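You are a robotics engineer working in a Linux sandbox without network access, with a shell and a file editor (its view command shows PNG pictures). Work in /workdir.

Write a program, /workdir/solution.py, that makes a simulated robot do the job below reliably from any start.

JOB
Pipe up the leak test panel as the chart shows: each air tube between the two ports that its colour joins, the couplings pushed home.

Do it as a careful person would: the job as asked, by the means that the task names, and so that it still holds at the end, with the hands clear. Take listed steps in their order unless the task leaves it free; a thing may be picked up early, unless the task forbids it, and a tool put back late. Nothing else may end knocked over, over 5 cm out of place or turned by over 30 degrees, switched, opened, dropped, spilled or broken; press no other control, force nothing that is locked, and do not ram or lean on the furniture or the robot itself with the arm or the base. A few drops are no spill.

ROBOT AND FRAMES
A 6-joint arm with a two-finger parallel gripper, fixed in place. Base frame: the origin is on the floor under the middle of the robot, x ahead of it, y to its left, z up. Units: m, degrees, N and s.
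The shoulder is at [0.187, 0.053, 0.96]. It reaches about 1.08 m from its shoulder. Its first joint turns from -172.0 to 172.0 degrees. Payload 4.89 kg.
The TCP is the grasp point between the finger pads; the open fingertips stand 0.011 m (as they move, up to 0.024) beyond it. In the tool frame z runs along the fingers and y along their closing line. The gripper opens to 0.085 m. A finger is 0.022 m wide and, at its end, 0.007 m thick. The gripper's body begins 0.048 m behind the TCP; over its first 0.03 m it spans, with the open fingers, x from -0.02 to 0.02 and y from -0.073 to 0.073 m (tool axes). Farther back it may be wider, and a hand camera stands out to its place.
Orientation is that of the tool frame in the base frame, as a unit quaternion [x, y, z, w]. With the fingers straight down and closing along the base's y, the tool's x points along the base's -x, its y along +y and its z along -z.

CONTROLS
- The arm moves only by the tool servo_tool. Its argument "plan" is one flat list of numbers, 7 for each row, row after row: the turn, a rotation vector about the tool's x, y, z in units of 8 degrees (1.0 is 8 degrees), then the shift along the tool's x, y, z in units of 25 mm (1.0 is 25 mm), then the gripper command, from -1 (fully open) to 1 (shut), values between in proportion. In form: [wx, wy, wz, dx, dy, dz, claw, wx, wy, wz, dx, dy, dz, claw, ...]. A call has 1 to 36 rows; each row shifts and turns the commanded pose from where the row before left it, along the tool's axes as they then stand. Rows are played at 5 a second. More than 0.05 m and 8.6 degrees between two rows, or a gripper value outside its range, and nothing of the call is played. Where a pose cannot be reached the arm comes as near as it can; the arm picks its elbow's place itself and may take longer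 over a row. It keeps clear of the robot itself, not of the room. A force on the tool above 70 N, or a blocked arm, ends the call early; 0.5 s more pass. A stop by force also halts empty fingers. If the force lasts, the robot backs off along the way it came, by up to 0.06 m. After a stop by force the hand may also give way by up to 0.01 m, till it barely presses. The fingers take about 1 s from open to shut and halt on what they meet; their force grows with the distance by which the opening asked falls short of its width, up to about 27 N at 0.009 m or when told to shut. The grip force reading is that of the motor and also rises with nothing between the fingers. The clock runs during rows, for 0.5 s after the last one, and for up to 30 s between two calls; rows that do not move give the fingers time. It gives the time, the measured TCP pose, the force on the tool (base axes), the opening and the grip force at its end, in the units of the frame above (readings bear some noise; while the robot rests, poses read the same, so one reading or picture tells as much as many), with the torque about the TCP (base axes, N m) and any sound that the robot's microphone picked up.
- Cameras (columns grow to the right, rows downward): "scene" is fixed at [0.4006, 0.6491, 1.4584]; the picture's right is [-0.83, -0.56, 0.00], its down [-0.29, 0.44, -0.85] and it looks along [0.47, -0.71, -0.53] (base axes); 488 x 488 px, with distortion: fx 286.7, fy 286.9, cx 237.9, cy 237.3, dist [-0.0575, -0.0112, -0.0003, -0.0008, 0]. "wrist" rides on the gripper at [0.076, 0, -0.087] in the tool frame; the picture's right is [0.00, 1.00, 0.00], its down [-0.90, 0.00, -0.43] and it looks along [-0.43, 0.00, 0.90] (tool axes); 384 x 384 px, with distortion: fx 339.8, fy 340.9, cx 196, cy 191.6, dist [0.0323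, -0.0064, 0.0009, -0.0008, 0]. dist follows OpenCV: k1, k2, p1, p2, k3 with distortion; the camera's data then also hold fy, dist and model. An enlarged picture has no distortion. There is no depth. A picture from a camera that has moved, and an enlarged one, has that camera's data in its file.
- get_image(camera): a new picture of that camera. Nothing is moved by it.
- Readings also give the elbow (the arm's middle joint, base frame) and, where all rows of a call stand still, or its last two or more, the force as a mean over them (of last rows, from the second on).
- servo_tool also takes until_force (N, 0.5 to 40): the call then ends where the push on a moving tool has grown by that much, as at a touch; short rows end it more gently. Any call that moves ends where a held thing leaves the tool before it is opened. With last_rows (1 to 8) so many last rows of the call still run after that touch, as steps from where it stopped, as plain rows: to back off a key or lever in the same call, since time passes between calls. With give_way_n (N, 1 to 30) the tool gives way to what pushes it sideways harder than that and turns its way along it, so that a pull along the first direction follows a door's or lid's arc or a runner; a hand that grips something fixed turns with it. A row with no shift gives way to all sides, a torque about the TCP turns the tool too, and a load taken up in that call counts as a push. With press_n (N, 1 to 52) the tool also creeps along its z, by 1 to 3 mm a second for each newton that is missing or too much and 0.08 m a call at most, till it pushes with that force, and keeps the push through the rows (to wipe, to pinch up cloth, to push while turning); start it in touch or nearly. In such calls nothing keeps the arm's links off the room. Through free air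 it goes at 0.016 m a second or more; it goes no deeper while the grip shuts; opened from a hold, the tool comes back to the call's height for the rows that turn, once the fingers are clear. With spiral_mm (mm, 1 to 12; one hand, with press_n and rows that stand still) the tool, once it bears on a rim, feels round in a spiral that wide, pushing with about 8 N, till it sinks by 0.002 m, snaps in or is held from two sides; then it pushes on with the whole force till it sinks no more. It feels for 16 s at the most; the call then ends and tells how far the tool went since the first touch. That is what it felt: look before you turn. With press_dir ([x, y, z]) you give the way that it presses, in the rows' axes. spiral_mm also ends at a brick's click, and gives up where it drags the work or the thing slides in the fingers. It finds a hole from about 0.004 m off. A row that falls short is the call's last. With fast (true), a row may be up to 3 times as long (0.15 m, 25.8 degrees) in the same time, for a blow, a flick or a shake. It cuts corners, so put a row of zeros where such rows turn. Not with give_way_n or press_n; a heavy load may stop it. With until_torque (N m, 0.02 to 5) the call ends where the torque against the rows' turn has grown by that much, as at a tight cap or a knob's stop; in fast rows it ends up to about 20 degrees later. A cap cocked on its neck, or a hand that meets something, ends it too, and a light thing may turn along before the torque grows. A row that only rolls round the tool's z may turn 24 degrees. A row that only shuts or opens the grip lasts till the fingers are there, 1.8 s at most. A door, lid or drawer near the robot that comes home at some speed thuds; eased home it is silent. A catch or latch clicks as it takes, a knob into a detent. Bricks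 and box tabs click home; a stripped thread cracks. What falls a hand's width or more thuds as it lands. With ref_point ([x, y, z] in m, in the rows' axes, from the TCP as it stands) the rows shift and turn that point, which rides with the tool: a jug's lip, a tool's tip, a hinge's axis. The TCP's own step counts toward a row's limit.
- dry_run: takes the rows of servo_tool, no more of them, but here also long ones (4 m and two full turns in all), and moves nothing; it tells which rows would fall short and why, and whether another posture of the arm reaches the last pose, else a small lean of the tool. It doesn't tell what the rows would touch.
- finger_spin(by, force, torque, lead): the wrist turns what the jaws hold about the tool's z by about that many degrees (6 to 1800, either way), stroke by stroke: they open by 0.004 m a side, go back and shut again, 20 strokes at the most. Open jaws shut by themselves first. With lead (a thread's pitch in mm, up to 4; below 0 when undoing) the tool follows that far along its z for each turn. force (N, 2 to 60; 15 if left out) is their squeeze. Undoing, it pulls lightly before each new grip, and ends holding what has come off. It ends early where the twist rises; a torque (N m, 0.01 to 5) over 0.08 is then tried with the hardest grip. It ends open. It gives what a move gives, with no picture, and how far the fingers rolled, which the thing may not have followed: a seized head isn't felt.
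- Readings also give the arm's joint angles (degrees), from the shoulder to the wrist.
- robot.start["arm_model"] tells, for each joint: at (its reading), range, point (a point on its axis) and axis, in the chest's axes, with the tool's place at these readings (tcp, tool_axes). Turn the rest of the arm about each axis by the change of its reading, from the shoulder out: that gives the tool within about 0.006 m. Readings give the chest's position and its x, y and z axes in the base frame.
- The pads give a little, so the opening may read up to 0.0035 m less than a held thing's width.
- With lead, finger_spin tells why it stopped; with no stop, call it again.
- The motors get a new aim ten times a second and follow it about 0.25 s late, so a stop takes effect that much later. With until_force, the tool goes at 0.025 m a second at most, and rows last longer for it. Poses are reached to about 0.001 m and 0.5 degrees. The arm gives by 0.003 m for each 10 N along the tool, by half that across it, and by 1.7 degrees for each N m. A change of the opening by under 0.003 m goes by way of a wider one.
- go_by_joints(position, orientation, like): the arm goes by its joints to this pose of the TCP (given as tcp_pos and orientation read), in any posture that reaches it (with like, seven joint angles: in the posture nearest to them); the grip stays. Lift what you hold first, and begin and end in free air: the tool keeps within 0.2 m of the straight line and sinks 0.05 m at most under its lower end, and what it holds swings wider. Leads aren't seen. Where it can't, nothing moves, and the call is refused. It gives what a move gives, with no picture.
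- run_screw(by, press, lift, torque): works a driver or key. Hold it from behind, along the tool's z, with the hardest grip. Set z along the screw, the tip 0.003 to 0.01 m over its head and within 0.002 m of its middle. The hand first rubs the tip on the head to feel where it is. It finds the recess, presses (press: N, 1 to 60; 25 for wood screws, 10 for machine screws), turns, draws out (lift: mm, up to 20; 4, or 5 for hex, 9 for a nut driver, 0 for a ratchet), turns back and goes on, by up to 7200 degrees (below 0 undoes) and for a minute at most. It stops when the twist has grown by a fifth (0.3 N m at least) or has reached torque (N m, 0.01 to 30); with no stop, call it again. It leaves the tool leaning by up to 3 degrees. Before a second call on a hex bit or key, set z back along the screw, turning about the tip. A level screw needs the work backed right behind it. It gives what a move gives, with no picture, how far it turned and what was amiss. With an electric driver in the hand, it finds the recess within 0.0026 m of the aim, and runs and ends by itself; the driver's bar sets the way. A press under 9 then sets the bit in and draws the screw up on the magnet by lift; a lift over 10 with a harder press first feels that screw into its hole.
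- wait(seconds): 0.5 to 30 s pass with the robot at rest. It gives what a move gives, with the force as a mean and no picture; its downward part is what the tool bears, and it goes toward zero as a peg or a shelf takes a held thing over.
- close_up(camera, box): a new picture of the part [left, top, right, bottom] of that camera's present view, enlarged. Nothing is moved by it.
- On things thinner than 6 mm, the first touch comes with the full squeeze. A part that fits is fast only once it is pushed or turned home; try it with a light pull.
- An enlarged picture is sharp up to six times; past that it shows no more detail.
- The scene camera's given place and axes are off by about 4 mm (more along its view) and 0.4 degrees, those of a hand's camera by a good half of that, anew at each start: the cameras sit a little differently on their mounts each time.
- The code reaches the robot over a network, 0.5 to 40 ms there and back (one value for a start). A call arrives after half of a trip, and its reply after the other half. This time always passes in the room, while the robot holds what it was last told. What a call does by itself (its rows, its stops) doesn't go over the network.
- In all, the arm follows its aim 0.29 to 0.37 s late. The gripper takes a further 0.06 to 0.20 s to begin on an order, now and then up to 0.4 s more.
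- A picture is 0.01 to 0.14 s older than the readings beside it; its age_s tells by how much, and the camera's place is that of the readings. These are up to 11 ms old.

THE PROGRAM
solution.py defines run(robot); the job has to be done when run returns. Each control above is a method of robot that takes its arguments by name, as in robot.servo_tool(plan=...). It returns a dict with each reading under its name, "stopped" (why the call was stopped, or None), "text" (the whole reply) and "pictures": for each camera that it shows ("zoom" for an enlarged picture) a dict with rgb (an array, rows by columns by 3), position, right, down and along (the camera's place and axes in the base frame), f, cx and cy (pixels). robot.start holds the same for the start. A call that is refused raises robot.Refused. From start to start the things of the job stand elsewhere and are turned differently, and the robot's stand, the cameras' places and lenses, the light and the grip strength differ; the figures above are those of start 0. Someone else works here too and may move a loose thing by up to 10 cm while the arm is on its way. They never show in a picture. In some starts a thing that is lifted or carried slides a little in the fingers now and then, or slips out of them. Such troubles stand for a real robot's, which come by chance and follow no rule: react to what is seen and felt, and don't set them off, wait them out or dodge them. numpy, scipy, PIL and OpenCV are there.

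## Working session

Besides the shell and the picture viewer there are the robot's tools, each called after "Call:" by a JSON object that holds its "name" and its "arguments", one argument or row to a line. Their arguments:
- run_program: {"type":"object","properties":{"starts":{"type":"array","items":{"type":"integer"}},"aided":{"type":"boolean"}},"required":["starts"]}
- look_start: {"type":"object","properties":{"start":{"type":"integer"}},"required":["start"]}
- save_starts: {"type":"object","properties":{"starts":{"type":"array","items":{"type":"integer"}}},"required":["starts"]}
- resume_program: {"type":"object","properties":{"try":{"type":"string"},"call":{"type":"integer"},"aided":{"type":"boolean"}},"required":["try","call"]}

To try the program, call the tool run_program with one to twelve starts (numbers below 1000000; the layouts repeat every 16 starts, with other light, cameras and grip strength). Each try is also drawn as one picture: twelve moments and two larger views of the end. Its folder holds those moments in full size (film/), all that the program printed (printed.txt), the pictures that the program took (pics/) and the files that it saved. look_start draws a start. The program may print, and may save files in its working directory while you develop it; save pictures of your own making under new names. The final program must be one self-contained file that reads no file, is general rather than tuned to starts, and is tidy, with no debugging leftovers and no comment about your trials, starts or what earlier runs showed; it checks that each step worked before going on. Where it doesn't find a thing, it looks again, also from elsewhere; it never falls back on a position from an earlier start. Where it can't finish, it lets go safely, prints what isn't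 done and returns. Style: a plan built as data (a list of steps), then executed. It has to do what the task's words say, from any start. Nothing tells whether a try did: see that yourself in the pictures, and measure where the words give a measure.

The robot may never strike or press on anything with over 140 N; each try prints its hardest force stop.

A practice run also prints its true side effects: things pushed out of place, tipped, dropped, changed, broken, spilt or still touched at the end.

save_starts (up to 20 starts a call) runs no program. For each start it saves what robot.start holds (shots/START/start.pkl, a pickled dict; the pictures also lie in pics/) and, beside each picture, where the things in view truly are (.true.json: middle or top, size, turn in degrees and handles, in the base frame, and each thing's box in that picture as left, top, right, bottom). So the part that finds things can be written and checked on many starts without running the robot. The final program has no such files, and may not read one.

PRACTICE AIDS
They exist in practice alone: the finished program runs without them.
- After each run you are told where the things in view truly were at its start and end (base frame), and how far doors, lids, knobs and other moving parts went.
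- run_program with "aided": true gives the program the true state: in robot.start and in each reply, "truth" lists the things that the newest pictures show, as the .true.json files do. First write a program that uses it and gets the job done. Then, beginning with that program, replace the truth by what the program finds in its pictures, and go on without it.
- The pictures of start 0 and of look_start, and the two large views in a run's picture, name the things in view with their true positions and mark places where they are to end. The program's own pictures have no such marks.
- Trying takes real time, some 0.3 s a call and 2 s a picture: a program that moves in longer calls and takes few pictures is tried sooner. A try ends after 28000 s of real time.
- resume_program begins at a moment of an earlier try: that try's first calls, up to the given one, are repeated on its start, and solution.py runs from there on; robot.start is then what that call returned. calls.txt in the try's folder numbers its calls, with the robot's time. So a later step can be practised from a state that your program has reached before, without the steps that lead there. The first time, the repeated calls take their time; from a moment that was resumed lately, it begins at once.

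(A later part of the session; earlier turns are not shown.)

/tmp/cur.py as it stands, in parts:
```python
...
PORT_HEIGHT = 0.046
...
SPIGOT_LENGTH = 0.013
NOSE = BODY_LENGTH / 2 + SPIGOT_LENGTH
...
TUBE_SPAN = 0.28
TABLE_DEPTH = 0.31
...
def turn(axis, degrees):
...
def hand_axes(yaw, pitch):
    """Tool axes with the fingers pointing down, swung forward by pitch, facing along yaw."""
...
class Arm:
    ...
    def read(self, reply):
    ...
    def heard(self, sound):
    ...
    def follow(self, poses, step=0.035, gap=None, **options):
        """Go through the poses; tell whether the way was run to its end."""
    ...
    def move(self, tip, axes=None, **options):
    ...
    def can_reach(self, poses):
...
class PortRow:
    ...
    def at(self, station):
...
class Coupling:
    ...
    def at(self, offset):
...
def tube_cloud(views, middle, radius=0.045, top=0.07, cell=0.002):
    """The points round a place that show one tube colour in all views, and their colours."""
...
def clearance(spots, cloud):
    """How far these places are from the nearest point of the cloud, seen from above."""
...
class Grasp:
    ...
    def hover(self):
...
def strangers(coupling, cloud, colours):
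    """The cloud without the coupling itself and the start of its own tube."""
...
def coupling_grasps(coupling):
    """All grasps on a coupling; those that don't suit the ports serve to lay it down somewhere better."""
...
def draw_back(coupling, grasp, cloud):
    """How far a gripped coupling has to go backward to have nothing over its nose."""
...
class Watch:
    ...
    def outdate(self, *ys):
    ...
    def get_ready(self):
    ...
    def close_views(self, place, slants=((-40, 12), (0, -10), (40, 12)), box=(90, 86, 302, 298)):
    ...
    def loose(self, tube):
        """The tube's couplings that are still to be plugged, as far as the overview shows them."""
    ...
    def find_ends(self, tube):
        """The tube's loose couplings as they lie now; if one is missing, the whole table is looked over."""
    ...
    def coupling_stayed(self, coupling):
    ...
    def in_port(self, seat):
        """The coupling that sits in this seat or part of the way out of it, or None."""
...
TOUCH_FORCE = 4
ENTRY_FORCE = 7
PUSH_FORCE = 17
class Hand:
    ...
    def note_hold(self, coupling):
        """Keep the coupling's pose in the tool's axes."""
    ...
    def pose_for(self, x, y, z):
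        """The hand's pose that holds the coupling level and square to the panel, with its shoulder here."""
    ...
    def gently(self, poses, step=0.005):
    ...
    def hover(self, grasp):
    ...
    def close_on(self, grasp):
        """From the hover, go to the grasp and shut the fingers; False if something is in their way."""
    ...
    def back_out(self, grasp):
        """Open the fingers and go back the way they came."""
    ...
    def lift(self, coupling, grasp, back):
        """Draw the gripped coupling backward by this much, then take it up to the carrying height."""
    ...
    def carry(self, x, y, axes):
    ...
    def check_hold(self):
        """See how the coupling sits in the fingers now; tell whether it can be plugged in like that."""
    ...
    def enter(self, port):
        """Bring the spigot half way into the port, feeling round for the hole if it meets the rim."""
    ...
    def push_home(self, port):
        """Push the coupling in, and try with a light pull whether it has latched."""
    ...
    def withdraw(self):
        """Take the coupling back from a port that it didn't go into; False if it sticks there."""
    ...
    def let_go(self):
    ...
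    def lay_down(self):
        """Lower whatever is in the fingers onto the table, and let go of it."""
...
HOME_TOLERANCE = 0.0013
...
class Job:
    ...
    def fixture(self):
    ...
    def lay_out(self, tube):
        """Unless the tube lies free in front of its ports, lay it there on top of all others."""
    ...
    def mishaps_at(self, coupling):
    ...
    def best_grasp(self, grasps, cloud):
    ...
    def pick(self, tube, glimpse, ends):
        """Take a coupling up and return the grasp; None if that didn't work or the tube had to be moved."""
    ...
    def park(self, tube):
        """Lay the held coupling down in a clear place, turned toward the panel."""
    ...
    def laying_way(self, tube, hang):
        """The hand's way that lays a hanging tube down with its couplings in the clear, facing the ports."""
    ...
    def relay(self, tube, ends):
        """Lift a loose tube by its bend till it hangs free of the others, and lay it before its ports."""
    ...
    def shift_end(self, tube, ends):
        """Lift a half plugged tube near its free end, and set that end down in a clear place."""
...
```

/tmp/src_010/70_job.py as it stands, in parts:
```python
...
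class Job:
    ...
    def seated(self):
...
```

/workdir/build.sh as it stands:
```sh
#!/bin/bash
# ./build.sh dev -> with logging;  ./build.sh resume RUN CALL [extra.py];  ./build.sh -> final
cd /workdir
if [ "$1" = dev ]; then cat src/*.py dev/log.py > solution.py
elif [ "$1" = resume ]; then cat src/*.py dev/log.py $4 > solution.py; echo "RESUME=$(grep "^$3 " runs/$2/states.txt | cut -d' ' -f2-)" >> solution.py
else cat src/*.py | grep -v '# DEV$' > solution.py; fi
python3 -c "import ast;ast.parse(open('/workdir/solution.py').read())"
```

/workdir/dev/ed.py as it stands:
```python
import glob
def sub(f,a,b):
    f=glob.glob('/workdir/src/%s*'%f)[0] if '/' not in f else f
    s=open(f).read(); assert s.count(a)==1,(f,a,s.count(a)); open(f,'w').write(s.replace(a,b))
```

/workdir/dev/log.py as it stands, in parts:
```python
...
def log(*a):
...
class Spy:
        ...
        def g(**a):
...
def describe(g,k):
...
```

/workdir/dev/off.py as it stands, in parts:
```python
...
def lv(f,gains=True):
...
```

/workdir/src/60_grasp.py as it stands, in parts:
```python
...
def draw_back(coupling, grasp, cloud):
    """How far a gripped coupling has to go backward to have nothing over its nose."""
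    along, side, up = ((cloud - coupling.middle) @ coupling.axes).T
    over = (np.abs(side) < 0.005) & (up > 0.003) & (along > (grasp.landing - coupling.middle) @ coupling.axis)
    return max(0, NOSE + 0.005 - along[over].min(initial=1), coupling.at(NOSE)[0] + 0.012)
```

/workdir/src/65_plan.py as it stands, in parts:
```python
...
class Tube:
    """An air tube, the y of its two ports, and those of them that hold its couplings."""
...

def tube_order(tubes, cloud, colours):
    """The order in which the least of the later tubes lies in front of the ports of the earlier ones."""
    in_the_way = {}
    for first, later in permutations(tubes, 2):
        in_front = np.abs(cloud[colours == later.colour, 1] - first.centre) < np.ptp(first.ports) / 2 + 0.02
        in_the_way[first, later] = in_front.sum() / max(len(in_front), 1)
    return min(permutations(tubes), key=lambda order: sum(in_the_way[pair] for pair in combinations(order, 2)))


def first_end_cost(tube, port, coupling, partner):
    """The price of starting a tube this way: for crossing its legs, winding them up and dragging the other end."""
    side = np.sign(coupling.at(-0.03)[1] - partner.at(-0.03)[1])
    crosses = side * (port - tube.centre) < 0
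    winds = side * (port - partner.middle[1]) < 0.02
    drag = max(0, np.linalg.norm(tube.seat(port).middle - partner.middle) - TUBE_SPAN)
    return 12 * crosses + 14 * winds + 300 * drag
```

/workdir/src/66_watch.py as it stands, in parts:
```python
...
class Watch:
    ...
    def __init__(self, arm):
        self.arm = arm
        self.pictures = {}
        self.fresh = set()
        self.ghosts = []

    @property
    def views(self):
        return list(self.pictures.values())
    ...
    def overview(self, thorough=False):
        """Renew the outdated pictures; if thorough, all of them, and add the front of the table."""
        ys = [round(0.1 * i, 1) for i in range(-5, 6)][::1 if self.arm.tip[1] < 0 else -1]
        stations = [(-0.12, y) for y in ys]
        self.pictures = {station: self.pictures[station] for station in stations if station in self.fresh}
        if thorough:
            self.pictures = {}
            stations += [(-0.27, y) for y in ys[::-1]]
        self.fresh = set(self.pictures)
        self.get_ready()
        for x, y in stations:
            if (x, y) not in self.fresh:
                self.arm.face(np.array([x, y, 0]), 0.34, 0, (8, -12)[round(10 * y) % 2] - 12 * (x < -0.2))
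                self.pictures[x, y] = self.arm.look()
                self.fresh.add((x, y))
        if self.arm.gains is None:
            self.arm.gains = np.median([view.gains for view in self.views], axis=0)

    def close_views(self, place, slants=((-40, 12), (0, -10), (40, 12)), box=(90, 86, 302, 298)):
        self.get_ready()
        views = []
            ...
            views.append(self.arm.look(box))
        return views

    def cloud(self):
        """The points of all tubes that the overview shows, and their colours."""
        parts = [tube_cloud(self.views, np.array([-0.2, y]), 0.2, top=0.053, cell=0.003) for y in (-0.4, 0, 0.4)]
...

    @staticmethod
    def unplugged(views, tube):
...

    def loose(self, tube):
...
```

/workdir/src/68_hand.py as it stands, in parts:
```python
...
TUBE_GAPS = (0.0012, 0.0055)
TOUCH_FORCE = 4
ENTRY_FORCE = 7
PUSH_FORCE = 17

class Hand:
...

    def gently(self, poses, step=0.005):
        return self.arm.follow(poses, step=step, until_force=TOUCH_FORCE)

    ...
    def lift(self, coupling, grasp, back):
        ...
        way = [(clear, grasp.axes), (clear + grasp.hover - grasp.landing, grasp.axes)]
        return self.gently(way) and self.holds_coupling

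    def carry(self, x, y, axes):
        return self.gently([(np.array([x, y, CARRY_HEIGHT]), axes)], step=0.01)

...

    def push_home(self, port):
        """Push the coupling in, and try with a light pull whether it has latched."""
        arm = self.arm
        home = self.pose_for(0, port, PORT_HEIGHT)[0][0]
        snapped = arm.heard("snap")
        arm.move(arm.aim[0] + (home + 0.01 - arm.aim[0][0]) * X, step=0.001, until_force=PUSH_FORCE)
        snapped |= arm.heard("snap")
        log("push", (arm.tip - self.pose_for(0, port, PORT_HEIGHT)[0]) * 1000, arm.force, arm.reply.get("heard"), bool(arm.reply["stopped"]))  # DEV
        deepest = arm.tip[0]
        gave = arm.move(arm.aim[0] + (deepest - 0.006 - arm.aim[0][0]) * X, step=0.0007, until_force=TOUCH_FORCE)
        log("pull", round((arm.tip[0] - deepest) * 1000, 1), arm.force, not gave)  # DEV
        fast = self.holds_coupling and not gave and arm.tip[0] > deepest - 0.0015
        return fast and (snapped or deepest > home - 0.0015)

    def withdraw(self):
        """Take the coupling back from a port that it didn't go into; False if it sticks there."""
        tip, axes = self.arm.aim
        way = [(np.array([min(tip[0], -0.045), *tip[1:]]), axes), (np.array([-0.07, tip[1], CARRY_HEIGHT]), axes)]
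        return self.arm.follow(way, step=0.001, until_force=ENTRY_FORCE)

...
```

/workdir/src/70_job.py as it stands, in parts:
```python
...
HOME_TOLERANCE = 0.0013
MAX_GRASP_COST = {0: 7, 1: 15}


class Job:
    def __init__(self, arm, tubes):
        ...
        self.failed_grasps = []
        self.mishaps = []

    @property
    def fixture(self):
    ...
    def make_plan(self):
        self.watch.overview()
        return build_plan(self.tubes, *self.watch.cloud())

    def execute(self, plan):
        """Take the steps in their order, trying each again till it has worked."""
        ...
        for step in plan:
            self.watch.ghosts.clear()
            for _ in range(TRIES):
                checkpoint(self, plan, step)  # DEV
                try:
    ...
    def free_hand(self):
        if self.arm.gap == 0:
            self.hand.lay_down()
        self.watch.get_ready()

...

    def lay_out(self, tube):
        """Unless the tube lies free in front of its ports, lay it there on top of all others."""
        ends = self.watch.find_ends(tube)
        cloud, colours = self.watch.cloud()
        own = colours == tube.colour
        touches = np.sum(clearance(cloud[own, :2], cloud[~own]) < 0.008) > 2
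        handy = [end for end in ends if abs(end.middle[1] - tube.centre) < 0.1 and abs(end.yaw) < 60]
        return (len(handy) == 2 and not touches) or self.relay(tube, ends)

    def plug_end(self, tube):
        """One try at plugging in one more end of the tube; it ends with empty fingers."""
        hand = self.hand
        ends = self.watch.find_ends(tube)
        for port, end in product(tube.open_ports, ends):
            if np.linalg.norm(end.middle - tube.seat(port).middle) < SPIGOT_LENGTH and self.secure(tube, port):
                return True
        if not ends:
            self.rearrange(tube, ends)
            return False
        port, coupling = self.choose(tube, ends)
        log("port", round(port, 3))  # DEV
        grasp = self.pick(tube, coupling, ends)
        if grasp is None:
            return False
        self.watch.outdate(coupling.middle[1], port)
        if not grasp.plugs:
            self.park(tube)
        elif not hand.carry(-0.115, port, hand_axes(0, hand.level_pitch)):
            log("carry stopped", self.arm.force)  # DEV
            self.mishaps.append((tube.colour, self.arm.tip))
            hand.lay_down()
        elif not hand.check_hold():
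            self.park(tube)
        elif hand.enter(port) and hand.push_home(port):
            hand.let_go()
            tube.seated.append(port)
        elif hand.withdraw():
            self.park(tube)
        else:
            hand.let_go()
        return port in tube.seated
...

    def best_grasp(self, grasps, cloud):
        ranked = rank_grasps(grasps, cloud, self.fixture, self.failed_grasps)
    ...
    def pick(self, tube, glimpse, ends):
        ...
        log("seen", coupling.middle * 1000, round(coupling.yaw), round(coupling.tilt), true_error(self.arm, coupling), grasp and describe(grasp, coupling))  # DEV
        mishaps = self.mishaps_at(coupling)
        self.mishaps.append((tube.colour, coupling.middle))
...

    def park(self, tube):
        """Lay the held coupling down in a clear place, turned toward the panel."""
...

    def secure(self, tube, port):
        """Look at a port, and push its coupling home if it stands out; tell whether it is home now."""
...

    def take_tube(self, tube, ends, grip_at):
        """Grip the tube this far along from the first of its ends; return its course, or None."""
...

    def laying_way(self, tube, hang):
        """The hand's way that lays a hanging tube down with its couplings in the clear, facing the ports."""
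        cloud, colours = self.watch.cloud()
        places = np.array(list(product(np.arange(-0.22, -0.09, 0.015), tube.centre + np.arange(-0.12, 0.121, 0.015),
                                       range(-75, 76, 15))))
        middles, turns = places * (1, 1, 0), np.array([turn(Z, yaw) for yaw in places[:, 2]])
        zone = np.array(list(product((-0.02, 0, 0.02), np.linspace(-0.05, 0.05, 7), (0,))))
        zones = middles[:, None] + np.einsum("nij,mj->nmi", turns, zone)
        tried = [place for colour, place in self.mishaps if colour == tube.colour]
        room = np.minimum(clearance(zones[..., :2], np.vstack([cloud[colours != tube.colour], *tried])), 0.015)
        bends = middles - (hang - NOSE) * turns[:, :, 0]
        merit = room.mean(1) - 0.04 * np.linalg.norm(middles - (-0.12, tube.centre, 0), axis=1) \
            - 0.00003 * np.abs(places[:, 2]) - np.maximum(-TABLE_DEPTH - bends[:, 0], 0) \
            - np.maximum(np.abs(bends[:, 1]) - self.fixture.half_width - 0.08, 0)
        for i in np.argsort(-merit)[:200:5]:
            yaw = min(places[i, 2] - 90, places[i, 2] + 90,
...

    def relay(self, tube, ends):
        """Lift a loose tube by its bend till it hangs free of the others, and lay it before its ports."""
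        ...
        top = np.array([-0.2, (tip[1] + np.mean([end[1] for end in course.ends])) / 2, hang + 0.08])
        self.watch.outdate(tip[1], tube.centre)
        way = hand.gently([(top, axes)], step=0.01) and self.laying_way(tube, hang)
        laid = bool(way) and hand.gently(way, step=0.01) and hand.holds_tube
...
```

View /workdir/view/m.png

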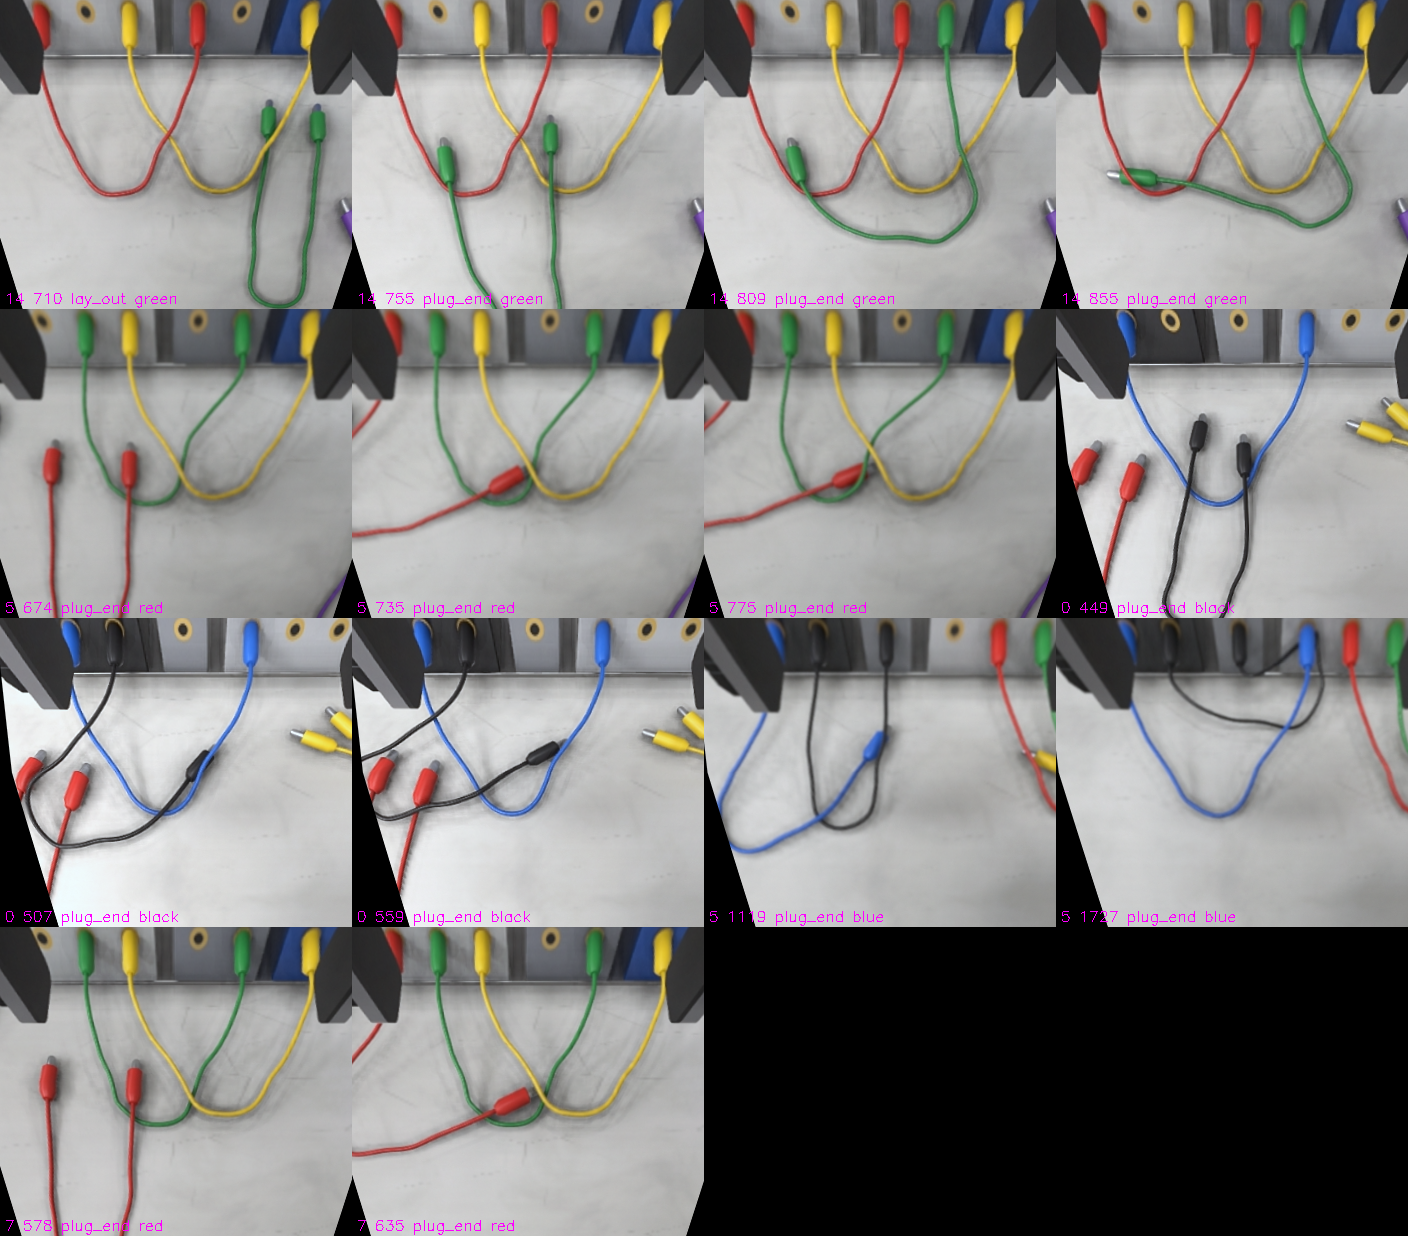

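```bash
cd /workdir/dev; python3 - <<'EOF'
from ed import sub
import re,glob
def cut(f,a,b,new):
    f=glob.glob('/workdir/src/%s*'%f)[0]; s=open(f).read(); i=s.index(a); j=s.index(b,i) if b else len(s); open(f,'w').write(s[:i]+new+s[j:])
open('ed.py','a').write('''def cut(f,a,b,new):
    f=glob.glob('/workdir/src/%s*'%f)[0]; s=open(f).read(); i=s.index(a); j=s.index(b,i) if b else len(s); open(f,'w').write(s[:i]+new+s[j:])
''')
cut('65','def tube_order',None,'''def tube_order(tubes, cloud, colours):
    """The order in which few loose tubes lie before the ports that are worked on, and few loops hem them in."""
    in_the_way = {}
    for first, later in permutations(tubes, 2):
        in_front = np.abs(cloud[colours == later.colour, 1] - first.centre) < np.ptp(first.ports) / 2 + 0.02
        in_the_way[first, later] = in_front.sum() / max(len(in_front), 1)

    def cost(order):
        hemmed_in = sum(all(any(min(first.ports) < port < max(first.ports) for first in order[:i])
                            for port in tube.ports) for i, tube in enumerate(order))
        return 2 * hemmed_in + sum(in_the_way[pair] for pair in combinations(order, 2))

    return min(permutations(tubes), key=cost)


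def first_end_cost(tube, port, coupling, partner, cloud):
    """The price of starting a tube this way: for crossing its legs, and dragging or pushing the other end."""
    side = np.sign(coupling.at(-0.03)[1] - partner.at(-0.03)[1])
    crosses = side * (port - tube.centre) < 0
    push = np.clip(0.15 - side * (port - partner.middle[1]), 0, 0.2)
    drift = np.linspace(partner.middle, partner.middle - side * (0.01 + 0.6 * push) * Y, 5)
    crowding = np.maximum(0.035 - clearance(drift[:, :2], cloud), 0).mean()
    drag = max(0, np.linalg.norm(tube.seat(port).middle - partner.middle) - TUBE_SPAN)
    return 15 * crosses + 50 * push + 300 * crowding + 300 * drag


''')
# watch: cached cloud
sub('66','''        self.ghosts = []

''','''        self.ghosts = []
        self.cloud, self.colours = np.zeros((0, 3)), np.zeros(0, int)

''')
cut('66','    def cloud(self):','    @staticmethod','''    def points_of(self, tube):
        return self.cloud[self.colours == tube.colour]

    def points_beside(self, tube):
        return self.cloud[self.colours != tube.colour]

''')
sub('66','''        self.fresh = set(self.pictures)
        self.get_ready()''','''        self.fresh = set(self.pictures)
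        if self.fresh == set(stations):
            return
        self.get_ready()''')
sub('66','''for view in self.views], axis=0)
''','''for view in self.views], axis=0)
        parts = [tube_cloud(self.views, np.array([-0.2, y]), 0.2, top=0.053, cell=0.003) for y in (-0.4, 0, 0.4)]
        self.cloud, self.colours = map(np.concatenate, zip(*parts))
''')
sub('60','''(np.abs(side) < 0.005) & (up > 0.003)''','''(np.abs(side) < 0.008) & (up > 0.003)''')
sub('60','max(0, NOSE + 0.005 - along','max(0.008, NOSE + 0.008 - along')
# hand
sub('68','TOUCH_FORCE = 4\n','TOUCH_FORCE = 4\nSNAG_FORCE = 5.5\n')
sub('68','''    def gently(self, poses, step=0.005):
        return self.arm.follow(poses, step=step, until_force=TOUCH_FORCE)''','''    def gently(self, poses, step=0.005, force=TOUCH_FORCE):
        return self.arm.follow(poses, step=step, until_force=force)''')
sub('68','return self.gently(way) and self.holds_coupling','return self.gently(way, force=SNAG_FORCE) and self.holds_coupling')
sub('68','CARRY_HEIGHT]), axes)], step=0.01)','CARRY_HEIGHT]), axes)], step=0.01, force=SNAG_FORCE)')
sub('68','return self.arm.follow(way, step=0.001, until_force=ENTRY_FORCE)','return self.gently(way, step=0.001, force=ENTRY_FORCE)')
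cut('68','    def push_home','    def withdraw','''    def push_home(self, port):
        """Push the coupling in; tell whether it was heard to snap in at the right depth."""
        arm = self.arm
        home = self.pose_for(0, port, PORT_HEIGHT)[0][0]
        snapped = arm.heard("snap")
        arm.move(arm.aim[0] + (home + 0.01 - arm.aim[0][0]) * X, step=0.001, until_force=PUSH_FORCE)
        log("push", (arm.tip - self.pose_for(0, port, PORT_HEIGHT)[0]) * 1000, arm.force, arm.reply.get("heard"), bool(arm.reply["stopped"]))  # DEV
        return (snapped or arm.heard("snap")) and abs(arm.tip[0] - home) < 0.003

    def holds_fast(self):
        """Try with a light pull whether the port holds the coupling."""
        arm = self.arm
        deepest = arm.tip[0]
        gave = arm.move(arm.aim[0] + (deepest - 0.006 - arm.aim[0][0]) * X, step=0.0007, until_force=TOUCH_FORCE)
        log("pull", round((arm.tip[0] - deepest) * 1000, 1), arm.force, not gave)  # DEV
        return self.holds_coupling and not gave and arm.tip[0] > deepest - 0.0015

''')
# job
sub('70','MAX_GRASP_COST = {0: 7, 1: 15}\n','FAIR_GRASP_COST = 7\n')
sub('70','''        self.mishaps = []

''','''        self.bad_places = []
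        self.misses = 0

''')
sub('70','*self.watch.cloud())\n\n    def execute','self.watch.cloud, self.watch.colours)\n\n    def execute')
sub('70','            self.watch.ghosts.clear()\n','            self.watch.ghosts, self.failed_grasps, self.bad_places, self.misses = [], [], [], 0\n')
cut('70','    def lay_out','    def best_grasp','''    def lay_out(self, tube):
        """Unless the tube lies free in front of its ports, lay it there on top of all others."""
        ends = self.watch.find_ends(tube)
        touches = np.sum(clearance(self.watch.points_of(tube)[:, :2], self.watch.points_beside(tube)) < 0.008) > 2
        handy = [end for end in ends if abs(end.middle[1] - tube.centre) < 0.11 and abs(end.yaw) < 60]
        return (len(handy) == 2 and not touches) or self.relay(tube, ends)

    def plug_end(self, tube):
        """One try at plugging in one more end of the tube; it ends with empty fingers."""
        ends = self.watch.find_ends(tube)
        for port in tube.open_ports:
            near = any(np.linalg.norm(end.middle - tube.seat(port).middle) < SPIGOT_LENGTH for end in ends)
            if (near or len(ends) < len(tube.open_ports)) and self.watch.in_port(tube.seat(port)):
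                return self.secure(tube, port)
        if not ends or self.misses >= 2:
            self.rearrange(tube, ends)
            return False
        port, coupling = self.choose(tube, ends)
        log("port", round(port, 3))  # DEV
        grasp = self.pick(tube, coupling, ends)
        if grasp is None:
            return False
        self.watch.outdate(coupling.middle[1], port)
        if grasp.plugs:
            return self.plug_in(tube, port)
        self.park(tube)
        return False

    def inspect(self, tube):
        """See that each plugged end of the tube is still home."""
        return all([self.secure(tube, port) for port in tube.seated])

    # ------------------------------------------------------------ couplings

    def choose(self, tube, ends):
        """The port and the coupling that are best taken next."""
        def cost(option):
            port, end = option
            return 5 * abs(port - end.middle[1]) + sum(
                first_end_cost(tube, port, end, partner, self.watch.points_beside(tube))
                for partner in ends if partner is not end)

        return min(product(tube.open_ports, ends), key=cost)

''')
cut('70','        mishaps = self.mishaps_at(coupling)','    def park','''        if grasp is None or grasp.cost > FAIR_GRASP_COST * (1 + len(self.bad_places) / len(ends)):
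            self.rearrange(tube, ends)
            return None
        if hand.hover(grasp) and self.watch.coupling_stayed(coupling):
            if not (hand.close_on(grasp) and hand.holds_coupling):
                hand.back_out(grasp)
            elif hand.lift(coupling, grasp, draw_back(coupling, grasp, cloud)):
                return grasp
            else:
                log("lift stopped", self.arm.force)  # DEV
                hand.lay_down()
        self.failed_grasps.append(grasp)
        self.misses += 1
        return None

    def plug_in(self, tube, port):
        """Take the held coupling to the port and push it home, or else lay it down."""
        hand = self.hand
        if not hand.carry(-0.115, port, hand_axes(0, hand.level_pitch)):
            log("carry stopped", self.arm.force)  # DEV
            self.misses += 1
            hand.lay_down()
            return False
        if not hand.check_hold():
            self.park(tube)
            return False
        entered = hand.enter(port)
        snapped = entered and hand.push_home(port)
        fast = entered and hand.holds_fast()
        if not fast and hand.holds_coupling and hand.withdraw():
            self.park(tube)
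            return False
        hand.let_go()
        if not (snapped and fast):
            return self.secure(tube, port)
        tube.seated.append(port)
        return True

    def free_spot(self, tube, here):
        """A clear place for a coupling of the tube, not far from here."""
        ends = [end.at(s) for end in self.watch.loose(tube) for s in (-0.015, 0, 0.02)]
        spots = np.array(list(product(np.arange(-0.24, -0.085, 0.01), tube.centre + np.arange(-0.16, 0.161, 0.01))))
        merit = np.minimum(clearance(spots, np.vstack([self.watch.points_beside(tube), *ends, *self.bad_places])), 0.055)
        merit -= 0.08 * np.linalg.norm(spots - here[:2], axis=1)
        for port in tube.seated:
            merit -= np.maximum(np.linalg.norm(spots - (0, port), axis=1) - 0.23, 0)
        return spots[np.argmax(merit)]

''')
cut('70','    def secure','    def take_tube','''    def grip_in_port(self, coupling):
        hand = self.hand
        self.watch.outdate(coupling.middle[1])
        views = self.watch.close_views(coupling.middle)
        cloud = strangers(coupling, *tube_cloud(views, coupling.middle, top=0.09))
        grasp = self.best_grasp([g for g in coupling_grasps(coupling) if g.plugs and not g.slides], cloud)
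        log("press", grasp and describe(grasp, coupling))  # DEV
        if grasp is None or not hand.hover(grasp):
            return False
        if hand.close_on(grasp) and hand.holds_coupling:
            hand.note_hold(coupling)
            return True
        self.failed_grasps.append(grasp)
        hand.back_out(grasp)
        return False

    def secure(self, tube, port):
        """Look whether a port's coupling is home. Press one that stands out; take it out if that doesn't help."""
        hand, seat = self.hand, tube.seat(port)
        tube.seated = [other for other in tube.seated if other != port]
        for tolerance, last in ((HOME_TOLERANCE, False), (1.3 * HOME_TOLERANCE, False), (1.5 * HOME_TOLERANCE, True)):
            coupling = self.watch.in_port(seat)
            if coupling is None:
                break
            if seat.middle[0] - coupling.middle[0] < tolerance:
                tube.seated.append(port)
                return True
            if not self.grip_in_port(coupling):
                continue
            if last and hand.withdraw():
                self.park(tube)
            else:
                hand.push_home(port)
                hand.let_go()
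        self.watch.outdate(port)
        return False

    # ------------------------------------------------------------ tubes

    def rearrange(self, tube, ends):
        """Move a tube whose couplings can't be seen or gripped where they lie."""
        self.bad_places += [end.middle for end in ends]
        self.misses = 0
        if tube.seated:
            self.shift_end(tube, ends)
        else:
            self.relay(tube, ends)

''')
sub('70','''        cloud, colours = self.watch.cloud()
        points = cloud[colours == tube.colour]
''','''        points = self.watch.points_of(tube)
''')
cut('70','    def laying_way','    def relay','''    def laying_way(self, tube, hang):
        """The hand's way that lays a hanging tube down with its couplings in the clear, facing the ports."""
        obstacles = np.vstack([self.watch.points_beside(tube), *self.bad_places])
        for middle, yaw in laying_places(tube, hang, obstacles, self.fixture.half_width + 0.08):
            ahead = turn(Z, yaw) @ X
            across = min(yaw - 90, yaw + 90, key=lambda angle: abs(angle - self.arm.yaw) + 360 * (abs(angle) > 115))
            touchdown = middle + 0.045 * ahead + (hang + 0.015) * Z
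            tips = touchdown + 0.055 * Z, touchdown, middle - (hang - NOSE) * ahead + 0.014 * Z
            way = [(tip, hand_axes(across, 0)) for tip in tips]
            if self.arm.can_reach(way):
                log("lay", np.array([*middle[:2] * 1000, yaw]), round(hang * 1000))  # DEV
                return way
        return None

''')
sub('70','''        self.watch.outdate(tip[1], tube.centre)
        way =''','''        way =''')
sub('70','''        hand.lay_down()
        return laid''','''        self.watch.outdate(tip[1], tube.centre, self.arm.tip[1])
        hand.lay_down()
        return laid''')
open('/workdir/src/65_plan.py','a').write('''def laying_places(tube, hang, cloud, half_width):
    """Places and headings for the pair of couplings of a tube that is laid out, the best first.

    The pair lies to one side of the port that gets the first end, with extra room on that side,
    where the other end will swing.
    """
    options = product(np.arange(-0.22, -0.09, 0.015), tube.centre + np.arange(-0.18, 0.181, 0.015),
                      range(-60, 61, 15), (-1, 1))
    x, y, yaws, sides = np.array(list(options)).T
    middles = np.column_stack([x, y])
    ahead = np.column_stack([np.cos(np.radians(yaws)), np.sin(np.radians(yaws))])
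    aside = sides[:, None] * ahead[:, ::-1] * (-1, 1)
    zone = [middles + a * ahead + b * aside for a, b in product((-0.02, 0, 0.02), np.linspace(-0.05, 0.07, 9))]
    room = np.minimum(clearance(np.array(zone), cloud), 0.02).mean(0)
    beside = sides * (y - tube.centre) + np.ptp(tube.ports) / 2
    bends = middles - (hang - NOSE) * ahead
    excess = np.array([np.hypot(x, beside + 0.03) - TUBE_SPAN + 0.02, -TABLE_DEPTH - bends[:, 0],
                       np.abs(bends[:, 1]) - half_width])
    merit = room - 0.04 * np.hypot(x + 0.12, beside - 0.12) - 0.00004 * np.abs(yaws) - np.maximum(excess, 0).sum(0)
    return [(np.array([x[i], y[i], 0]), yaws[i]) for i in np.argsort(-merit)[:200:5]]


''')
EOF
cd ..; ./build.sh dev; grep -n "mishap\|\.cloud(" src/*.py; cd dev; python3 - <<'EOF'
from off import *
import time
P={4:(.326,.162),6:(.286,.224),0:(.122,-.02),3:(.082,-.06),2:(.042,-.122),1:(-.162,-.326),5:(-.202,-.264)}
for s in (0,14):
    V=[lv(f) for f in sorted(glob.glob('/workdir/runs/011_start%d/v*_overview.pkl'%s))[:11]]
    cloud,col=map(np.concatenate,zip(*[tube_cloud(V, np.array([-0.2, y]), 0.2, top=0.053, cell=0.003) for y in (-0.4, 0, 0.4)]))
    T=[Tube(c,list(P[c])) for c in range(7)]; t=time.time()
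    print([x.name for x in tube_order(T,cloud,col)],time.time()-t, laying_places(T[6],0.2,cloud[col!=6],0.46)[:2])
EOF
```

```text
['purple', 'black', 'green', 'orange', 'yellow', 'red', 'blue'] 0.05785179138183594 [(array([-0.1  ,  0.345,  0.   ]), np.float64(0.0)), (array([-0.1  ,  0.345,  0.   ]), np.float64(15.0))]
['purple', 'orange', 'black', 'yellow', 'green', 'red', 'blue'] 0.05996108055114746 [(array([-0.115,  0.42 ,  0.   ]), np.float64(0.0)), (array([-0.115,  0.405,  0.   ]), np.float64(0.0))]
```

Call:
{"name": "run_program", "arguments": {
  "starts": [1,2,3],
  "aided": true
}}

```text
start 1: the program ran to its end; ended at 1854 s after 1221 calls; force stops 0; side effects: none; picture: runs/014_start1/film.png
truly, at the start (base frame, m): blue air tube middle [0.669, 0.234, 0.749]; blue coupling middle [0.767, 0.196, 0.747], turned -122.0 degrees; blue coupling middle [0.742, 0.157, 0.747], turned -122.0 degrees; black air tube middle [0.633, -0.04, 0.743]; black coupling middle [0.74, -0.04, 0.747], turned -78.0 degrees; red air tube middle [0.592, 0.219, 0.743]; red coupling middle [0.68, 0.279, 0.747], turned -68.0 degrees; red coupling middle [0.697, 0.237, 0.747], turned -68.0 degrees; green air tube middle [0.571, -0.171, 0.743]; green coupling middle [0.652, -0.102, 0.747], turned -62.0 degrees; green coupling middle [0.674, -0.142, 0.747], turned -62.0 degrees; yellow air tube middle [0.654, 0.08, 0.743]; yellow coupling middle [0.759, 0.1, 0.747], turned -92.0 degrees; yellow coupling middle [0.757, 0.054, 0.747], turned -92.0 degrees; orange air tube middle [0.679, -0.44, 0.743]; orange coupling middle [0.758, -0.369, 0.747], turned -61.0 degrees
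truly, at the end (base frame, m): blue air tube middle [0.719, 0.214, 0.77]; blue coupling middle [0.815, 0.296, 0.785], turned -91.0 degrees; blue coupling middle [0.815, 0.132, 0.786], turned -90.0 degrees; black air tube middle [0.714, 0.225, 0.764]; black coupling middle [0.815, 0.256, 0.786], turned -90.0 degrees; black coupling middle [0.815, 0.194, 0.786], turned -90.0 degrees; red air tube middle [0.718, 0.02, 0.766]; red coupling middle [0.815, 0.092, 0.786], turned -90.0 degrees; red coupling middle [0.815, -0.05, 0.786], turned -90.0 degrees; green air tube middle [0.719, -0.018, 0.764]; green coupling middle [0.815, 0.052, 0.786], turned -90.0 degrees; green coupling middle [0.815, -0.09, 0.786], turned -90.0 degrees; yellow air tube middle [0.721, -0.069, 0.765]; yellow coupling middle [0.815, 0.012, 0.786], turned -90.0 degrees; yellow coupling middle [0.815, -0.152, 0.785], turned -89.0 degrees; orange air tube middle [0.72, -0.273, 0.768]
All couplings are home.

start 2: the program ran to its end; ended at 1881 s after 1246 calls; force stops 0; side effects: none; picture: runs/014_start2/film.png
truly, at the start (base frame, m): blue air tube middle [0.664, 0.241, 0.743]; blue coupling middle [0.768, 0.265, 0.747], turned -90.0 degrees; blue coupling middle [0.769, 0.219, 0.747], turned -90.0 degrees; black air tube middle [0.618, 0.052, 0.744]; black coupling middle [0.725, 0.056, 0.747], turned -100.0 degrees; black coupling middle [0.713, -0.003, 0.747], turned -111.0 degrees; red air tube middle [0.548, 0.255, 0.744]; red coupling middle [0.651, 0.282, 0.747], turned -88.0 degrees; red coupling middle [0.652, 0.236, 0.747], turned -89.0 degrees; green air tube middle [0.66, -0.058, 0.743]; green coupling middle [0.766, -0.071, 0.747], turned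 -109.0 degrees; green coupling middle [0.751, -0.114, 0.747], turned -109.0 degrees; yellow air tube middle [0.665, 0.076, 0.746]; yellow coupling middle [0.743, 0.151, 0.747], turned -56.0 degrees; yellow coupling middle [0.762, 0.113, 0.747], turned -57.0 degrees; orange air tube middle [0.657, -0.367, 0.743]
truly, at the end (base frame, m): blue air tube middle [0.72, 0.265, 0.768]; blue coupling middle [0.815, 0.346, 0.786], turned -91.0 degrees; blue coupling middle [0.815, 0.182, 0.786], turned -89.0 degrees; black air tube middle [0.714, 0.274, 0.763]; black coupling middle [0.815, 0.306, 0.785], turned -90.0 degrees; black coupling middle [0.815, 0.244, 0.786], turned -90.0 degrees; red air tube middle [0.718, 0.069, 0.768]; red coupling middle [0.815, 0.142, 0.786], turned -90.0 degrees; red coupling middle [0.815, 0.0, 0.786], turned -90.0 degrees; green air tube middle [0.719, 0.031, 0.764]; green coupling middle [0.815, 0.102, 0.786], turned -90.0 degrees; green coupling middle [0.815, -0.04, 0.786], turned -90.0 degrees; yellow air tube middle [0.721, -0.018, 0.769]; yellow coupling middle [0.815, -0.102, 0.786], turned 90.0 degrees; yellow coupling middle [0.815, 0.062, 0.786], turned 90.0 degrees; orange air tube middle [0.72, -0.222, 0.768]
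All couplings are home.

start 3: the program ran to its end; ended at 1939 s after 1272 calls; force stops 0; side effects: none; picture: runs/014_start3/film.png
truly, at the start (base frame, m): blue air tube middle [0.617, 0.042, 0.743]; blue coupling middle [0.705, 0.101, 0.747], turned -71.0 degrees; blue coupling middle [0.724, 0.059, 0.747], turned -70.0 degrees; black air tube middle [0.586, -0.12, 0.743]; red air tube middle [0.604, 0.222, 0.743]; red coupling middle [0.711, 0.219, 0.747], turned -104.0 degrees; red coupling middle [0.699, 0.174, 0.747], turned -104.0 degrees; green air tube middle [0.585, -0.185, 0.743]; green coupling middle [0.691, -0.179, 0.747], turned -100.0 degrees; green coupling middle [0.684, -0.225, 0.747], turned -100.0 degrees; yellow air tube middle [0.599, -0.001, 0.745]; orange air tube middle [0.571, -0.362, 0.743]; orange coupling middle [0.675, -0.338, 0.747], turned -90.0 degrees; orange coupling middle [0.675, -0.384, 0.747], turned -90.0 degrees; purple air tube middle [0.674, -0.318, 0.744]; purple coupling middle [0.775, -0.279, 0.747], turned -87.0 degrees
truly, at the end (base frame, m): blue air tube middle [0.72, 0.116, 0.767]; blue coupling middle [0.815, 0.196, 0.786], turned -90.0 degrees; blue coupling middle [0.815, 0.032, 0.785], turned -90.0 degrees; black air tube middle [0.714, 0.125, 0.764]; black coupling middle [0.815, 0.156, 0.786], turned -90.0 degrees; black coupling middle [0.815, 0.094, 0.786], turned -90.0 degrees; red air tube middle [0.718, -0.082, 0.767]; red coupling middle [0.815, -0.008, 0.786], turned -90.0 degrees; red coupling middle [0.815, -0.15, 0.786], turned -90.0 degrees; green air tube middle [0.719, -0.118, 0.764]; green coupling middle [0.815, -0.048, 0.786], turned -90.0 degrees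; green coupling middle [0.815, -0.19, 0.786], turned -90.0 degrees; yellow air tube middle [0.721, -0.174, 0.767]; yellow coupling middle [0.815, -0.088, 0.786], turned -90.0 degrees; yellow coupling middle [0.815, -0.252, 0.786], turned -90.0 degrees; orange air tube middle [0.721, -0.372, 0.766]
All couplings are home.
```

```bash
cd /workdir; python3 dev/s.py '014_*' | cut -c1-230; cd dev; python3 top.py $(for s in 1 2 3; do echo 014_start$s:$(grep 'CP.*plug_end' ../runs/014_start$s/log.txt | tail -1 | cut -d' ' -f2); done)
```

```text
== 014_start1
   ok |PUR<-100,-143,0>196 pur pur |BLA<-100,360,0>197 bla bla |GRE<-115,-34,0>198 gre gre |ORA<-130,-334,0>207 ora ora/sl-22 |YEL<-130,-100,0>196 yel yel/sl-12 |RED<-130,111,0>206 red red |BLU<-115,289,0>197 blu blu
   seated n=14 min fit 0.75 shape 0.78 dx -1.2
== 014_start2
   ok |PUR pur
120 plug_end purple v34 port -0.202 at<-111,-179,8> 50 -2 Gc0.0 p20 off0 sl0 gap26/26 hov0.92 dn<0,-1,1> F g139 hold 0.4 <-1,1,0> -0.6 enter<-7,1,0> T spiral<1,0,0> None push<-1,0,0> snap T pull-0.2 T
   ok |ORA<-115,-334,0>200
213 plug_end orange v53 port -0.162 at<-118,-300,7> -3 0 Gc0.0 p20 off0 sl0 gap26/26 hov0.92 dn<0,0,1> F g139 hold 0.75 <-2,0,-1> -4.3 enter<-3,0,0> T push<-7,0,0> None T pull-0.1 T seated orange 1 0.93 0.89 <-6,0,0> press Gc5.2 p
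   ok ora/sl-12 |BLA<-115,345,0>195 bla
451 plug_end black v102 port 0.286 at<-114,383,7> 52 -1 Gc0.0 p20 off0 sl0 gap26/26 hov0.92 dn<0,0,2> F g133 hold 0.9 <-2,1,0> 0.7 enter<-7,0,0> T spiral<0,0,-1> None push<-2,0,0> snap T pull-0.1 T
   ok |GRE<-115,-49,0>200 gre/sl34 gre |YEL<-130,-100,0>208 yel yel/sl-12 |RED<-145,111,-15>195 red red |BLU<-115,199,0>198 blu/sl47 blu
1161 inspect purple v255 seated purple 1 0.93 0.89 <-1,0,0> seated purple 1 0.92 0.88 <-1,0,0> press Gc5.1 p20 off0 sl0 gap20/20 dn<0,0,-1> F g139 push<-1,0,0> None T seated purple 1 0.92 0.88 <-1,0,0>
1197 inspect green v263 seated green 1 0.93 0.9 <-1,0,0> press Gc0.1 p20 off0 sl0 gap26/26 dn<0,0,0> F g141 push<-1,0,0> None T seated green 1 0.93 0.9 <-1,0,0> seated green 1 0.92 0.9 <-1,0,0>
   seated n=18 min fit 0.72 shape 0.78 dx -5.6
== 014_start3
   ok |BLA<-100,420,0>197 bla bla |GRE gre gre/sl-12 |YEL<-100,20,45>221 yel/sl12 yel |RED<-115,111,-45>207 red red |BLU<-115,199,0>200 blu blu |PUR<-115,-323,0>212 pur/sl47
925 plug_end purple v206 port -0.202 at<-123,-273,7> -8 -1 Gc0.8 p20 off0 sl0 gap26/26 hov0.92 dn<0,0,5> T
   ok pur/sl12 pur |ORA<-115,-349,0>209 ora
1173 plug_end orange v259 port -0.326 at<-159,-378,7> -85 -1 Gc4.0 p20 off0 sl-22 gap26/26 hov0.92 dn<-1,0,0> F slide <-1,0,1> F g135 hold 0.75 <1,0,0> -0.6 enter<-6,0,1> T spiral<4,0,0> None push<1,0,-1> snap T pull-0.1 T
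   seated n=16 min fit 0.72 shape 0.76 dx -0.7
```

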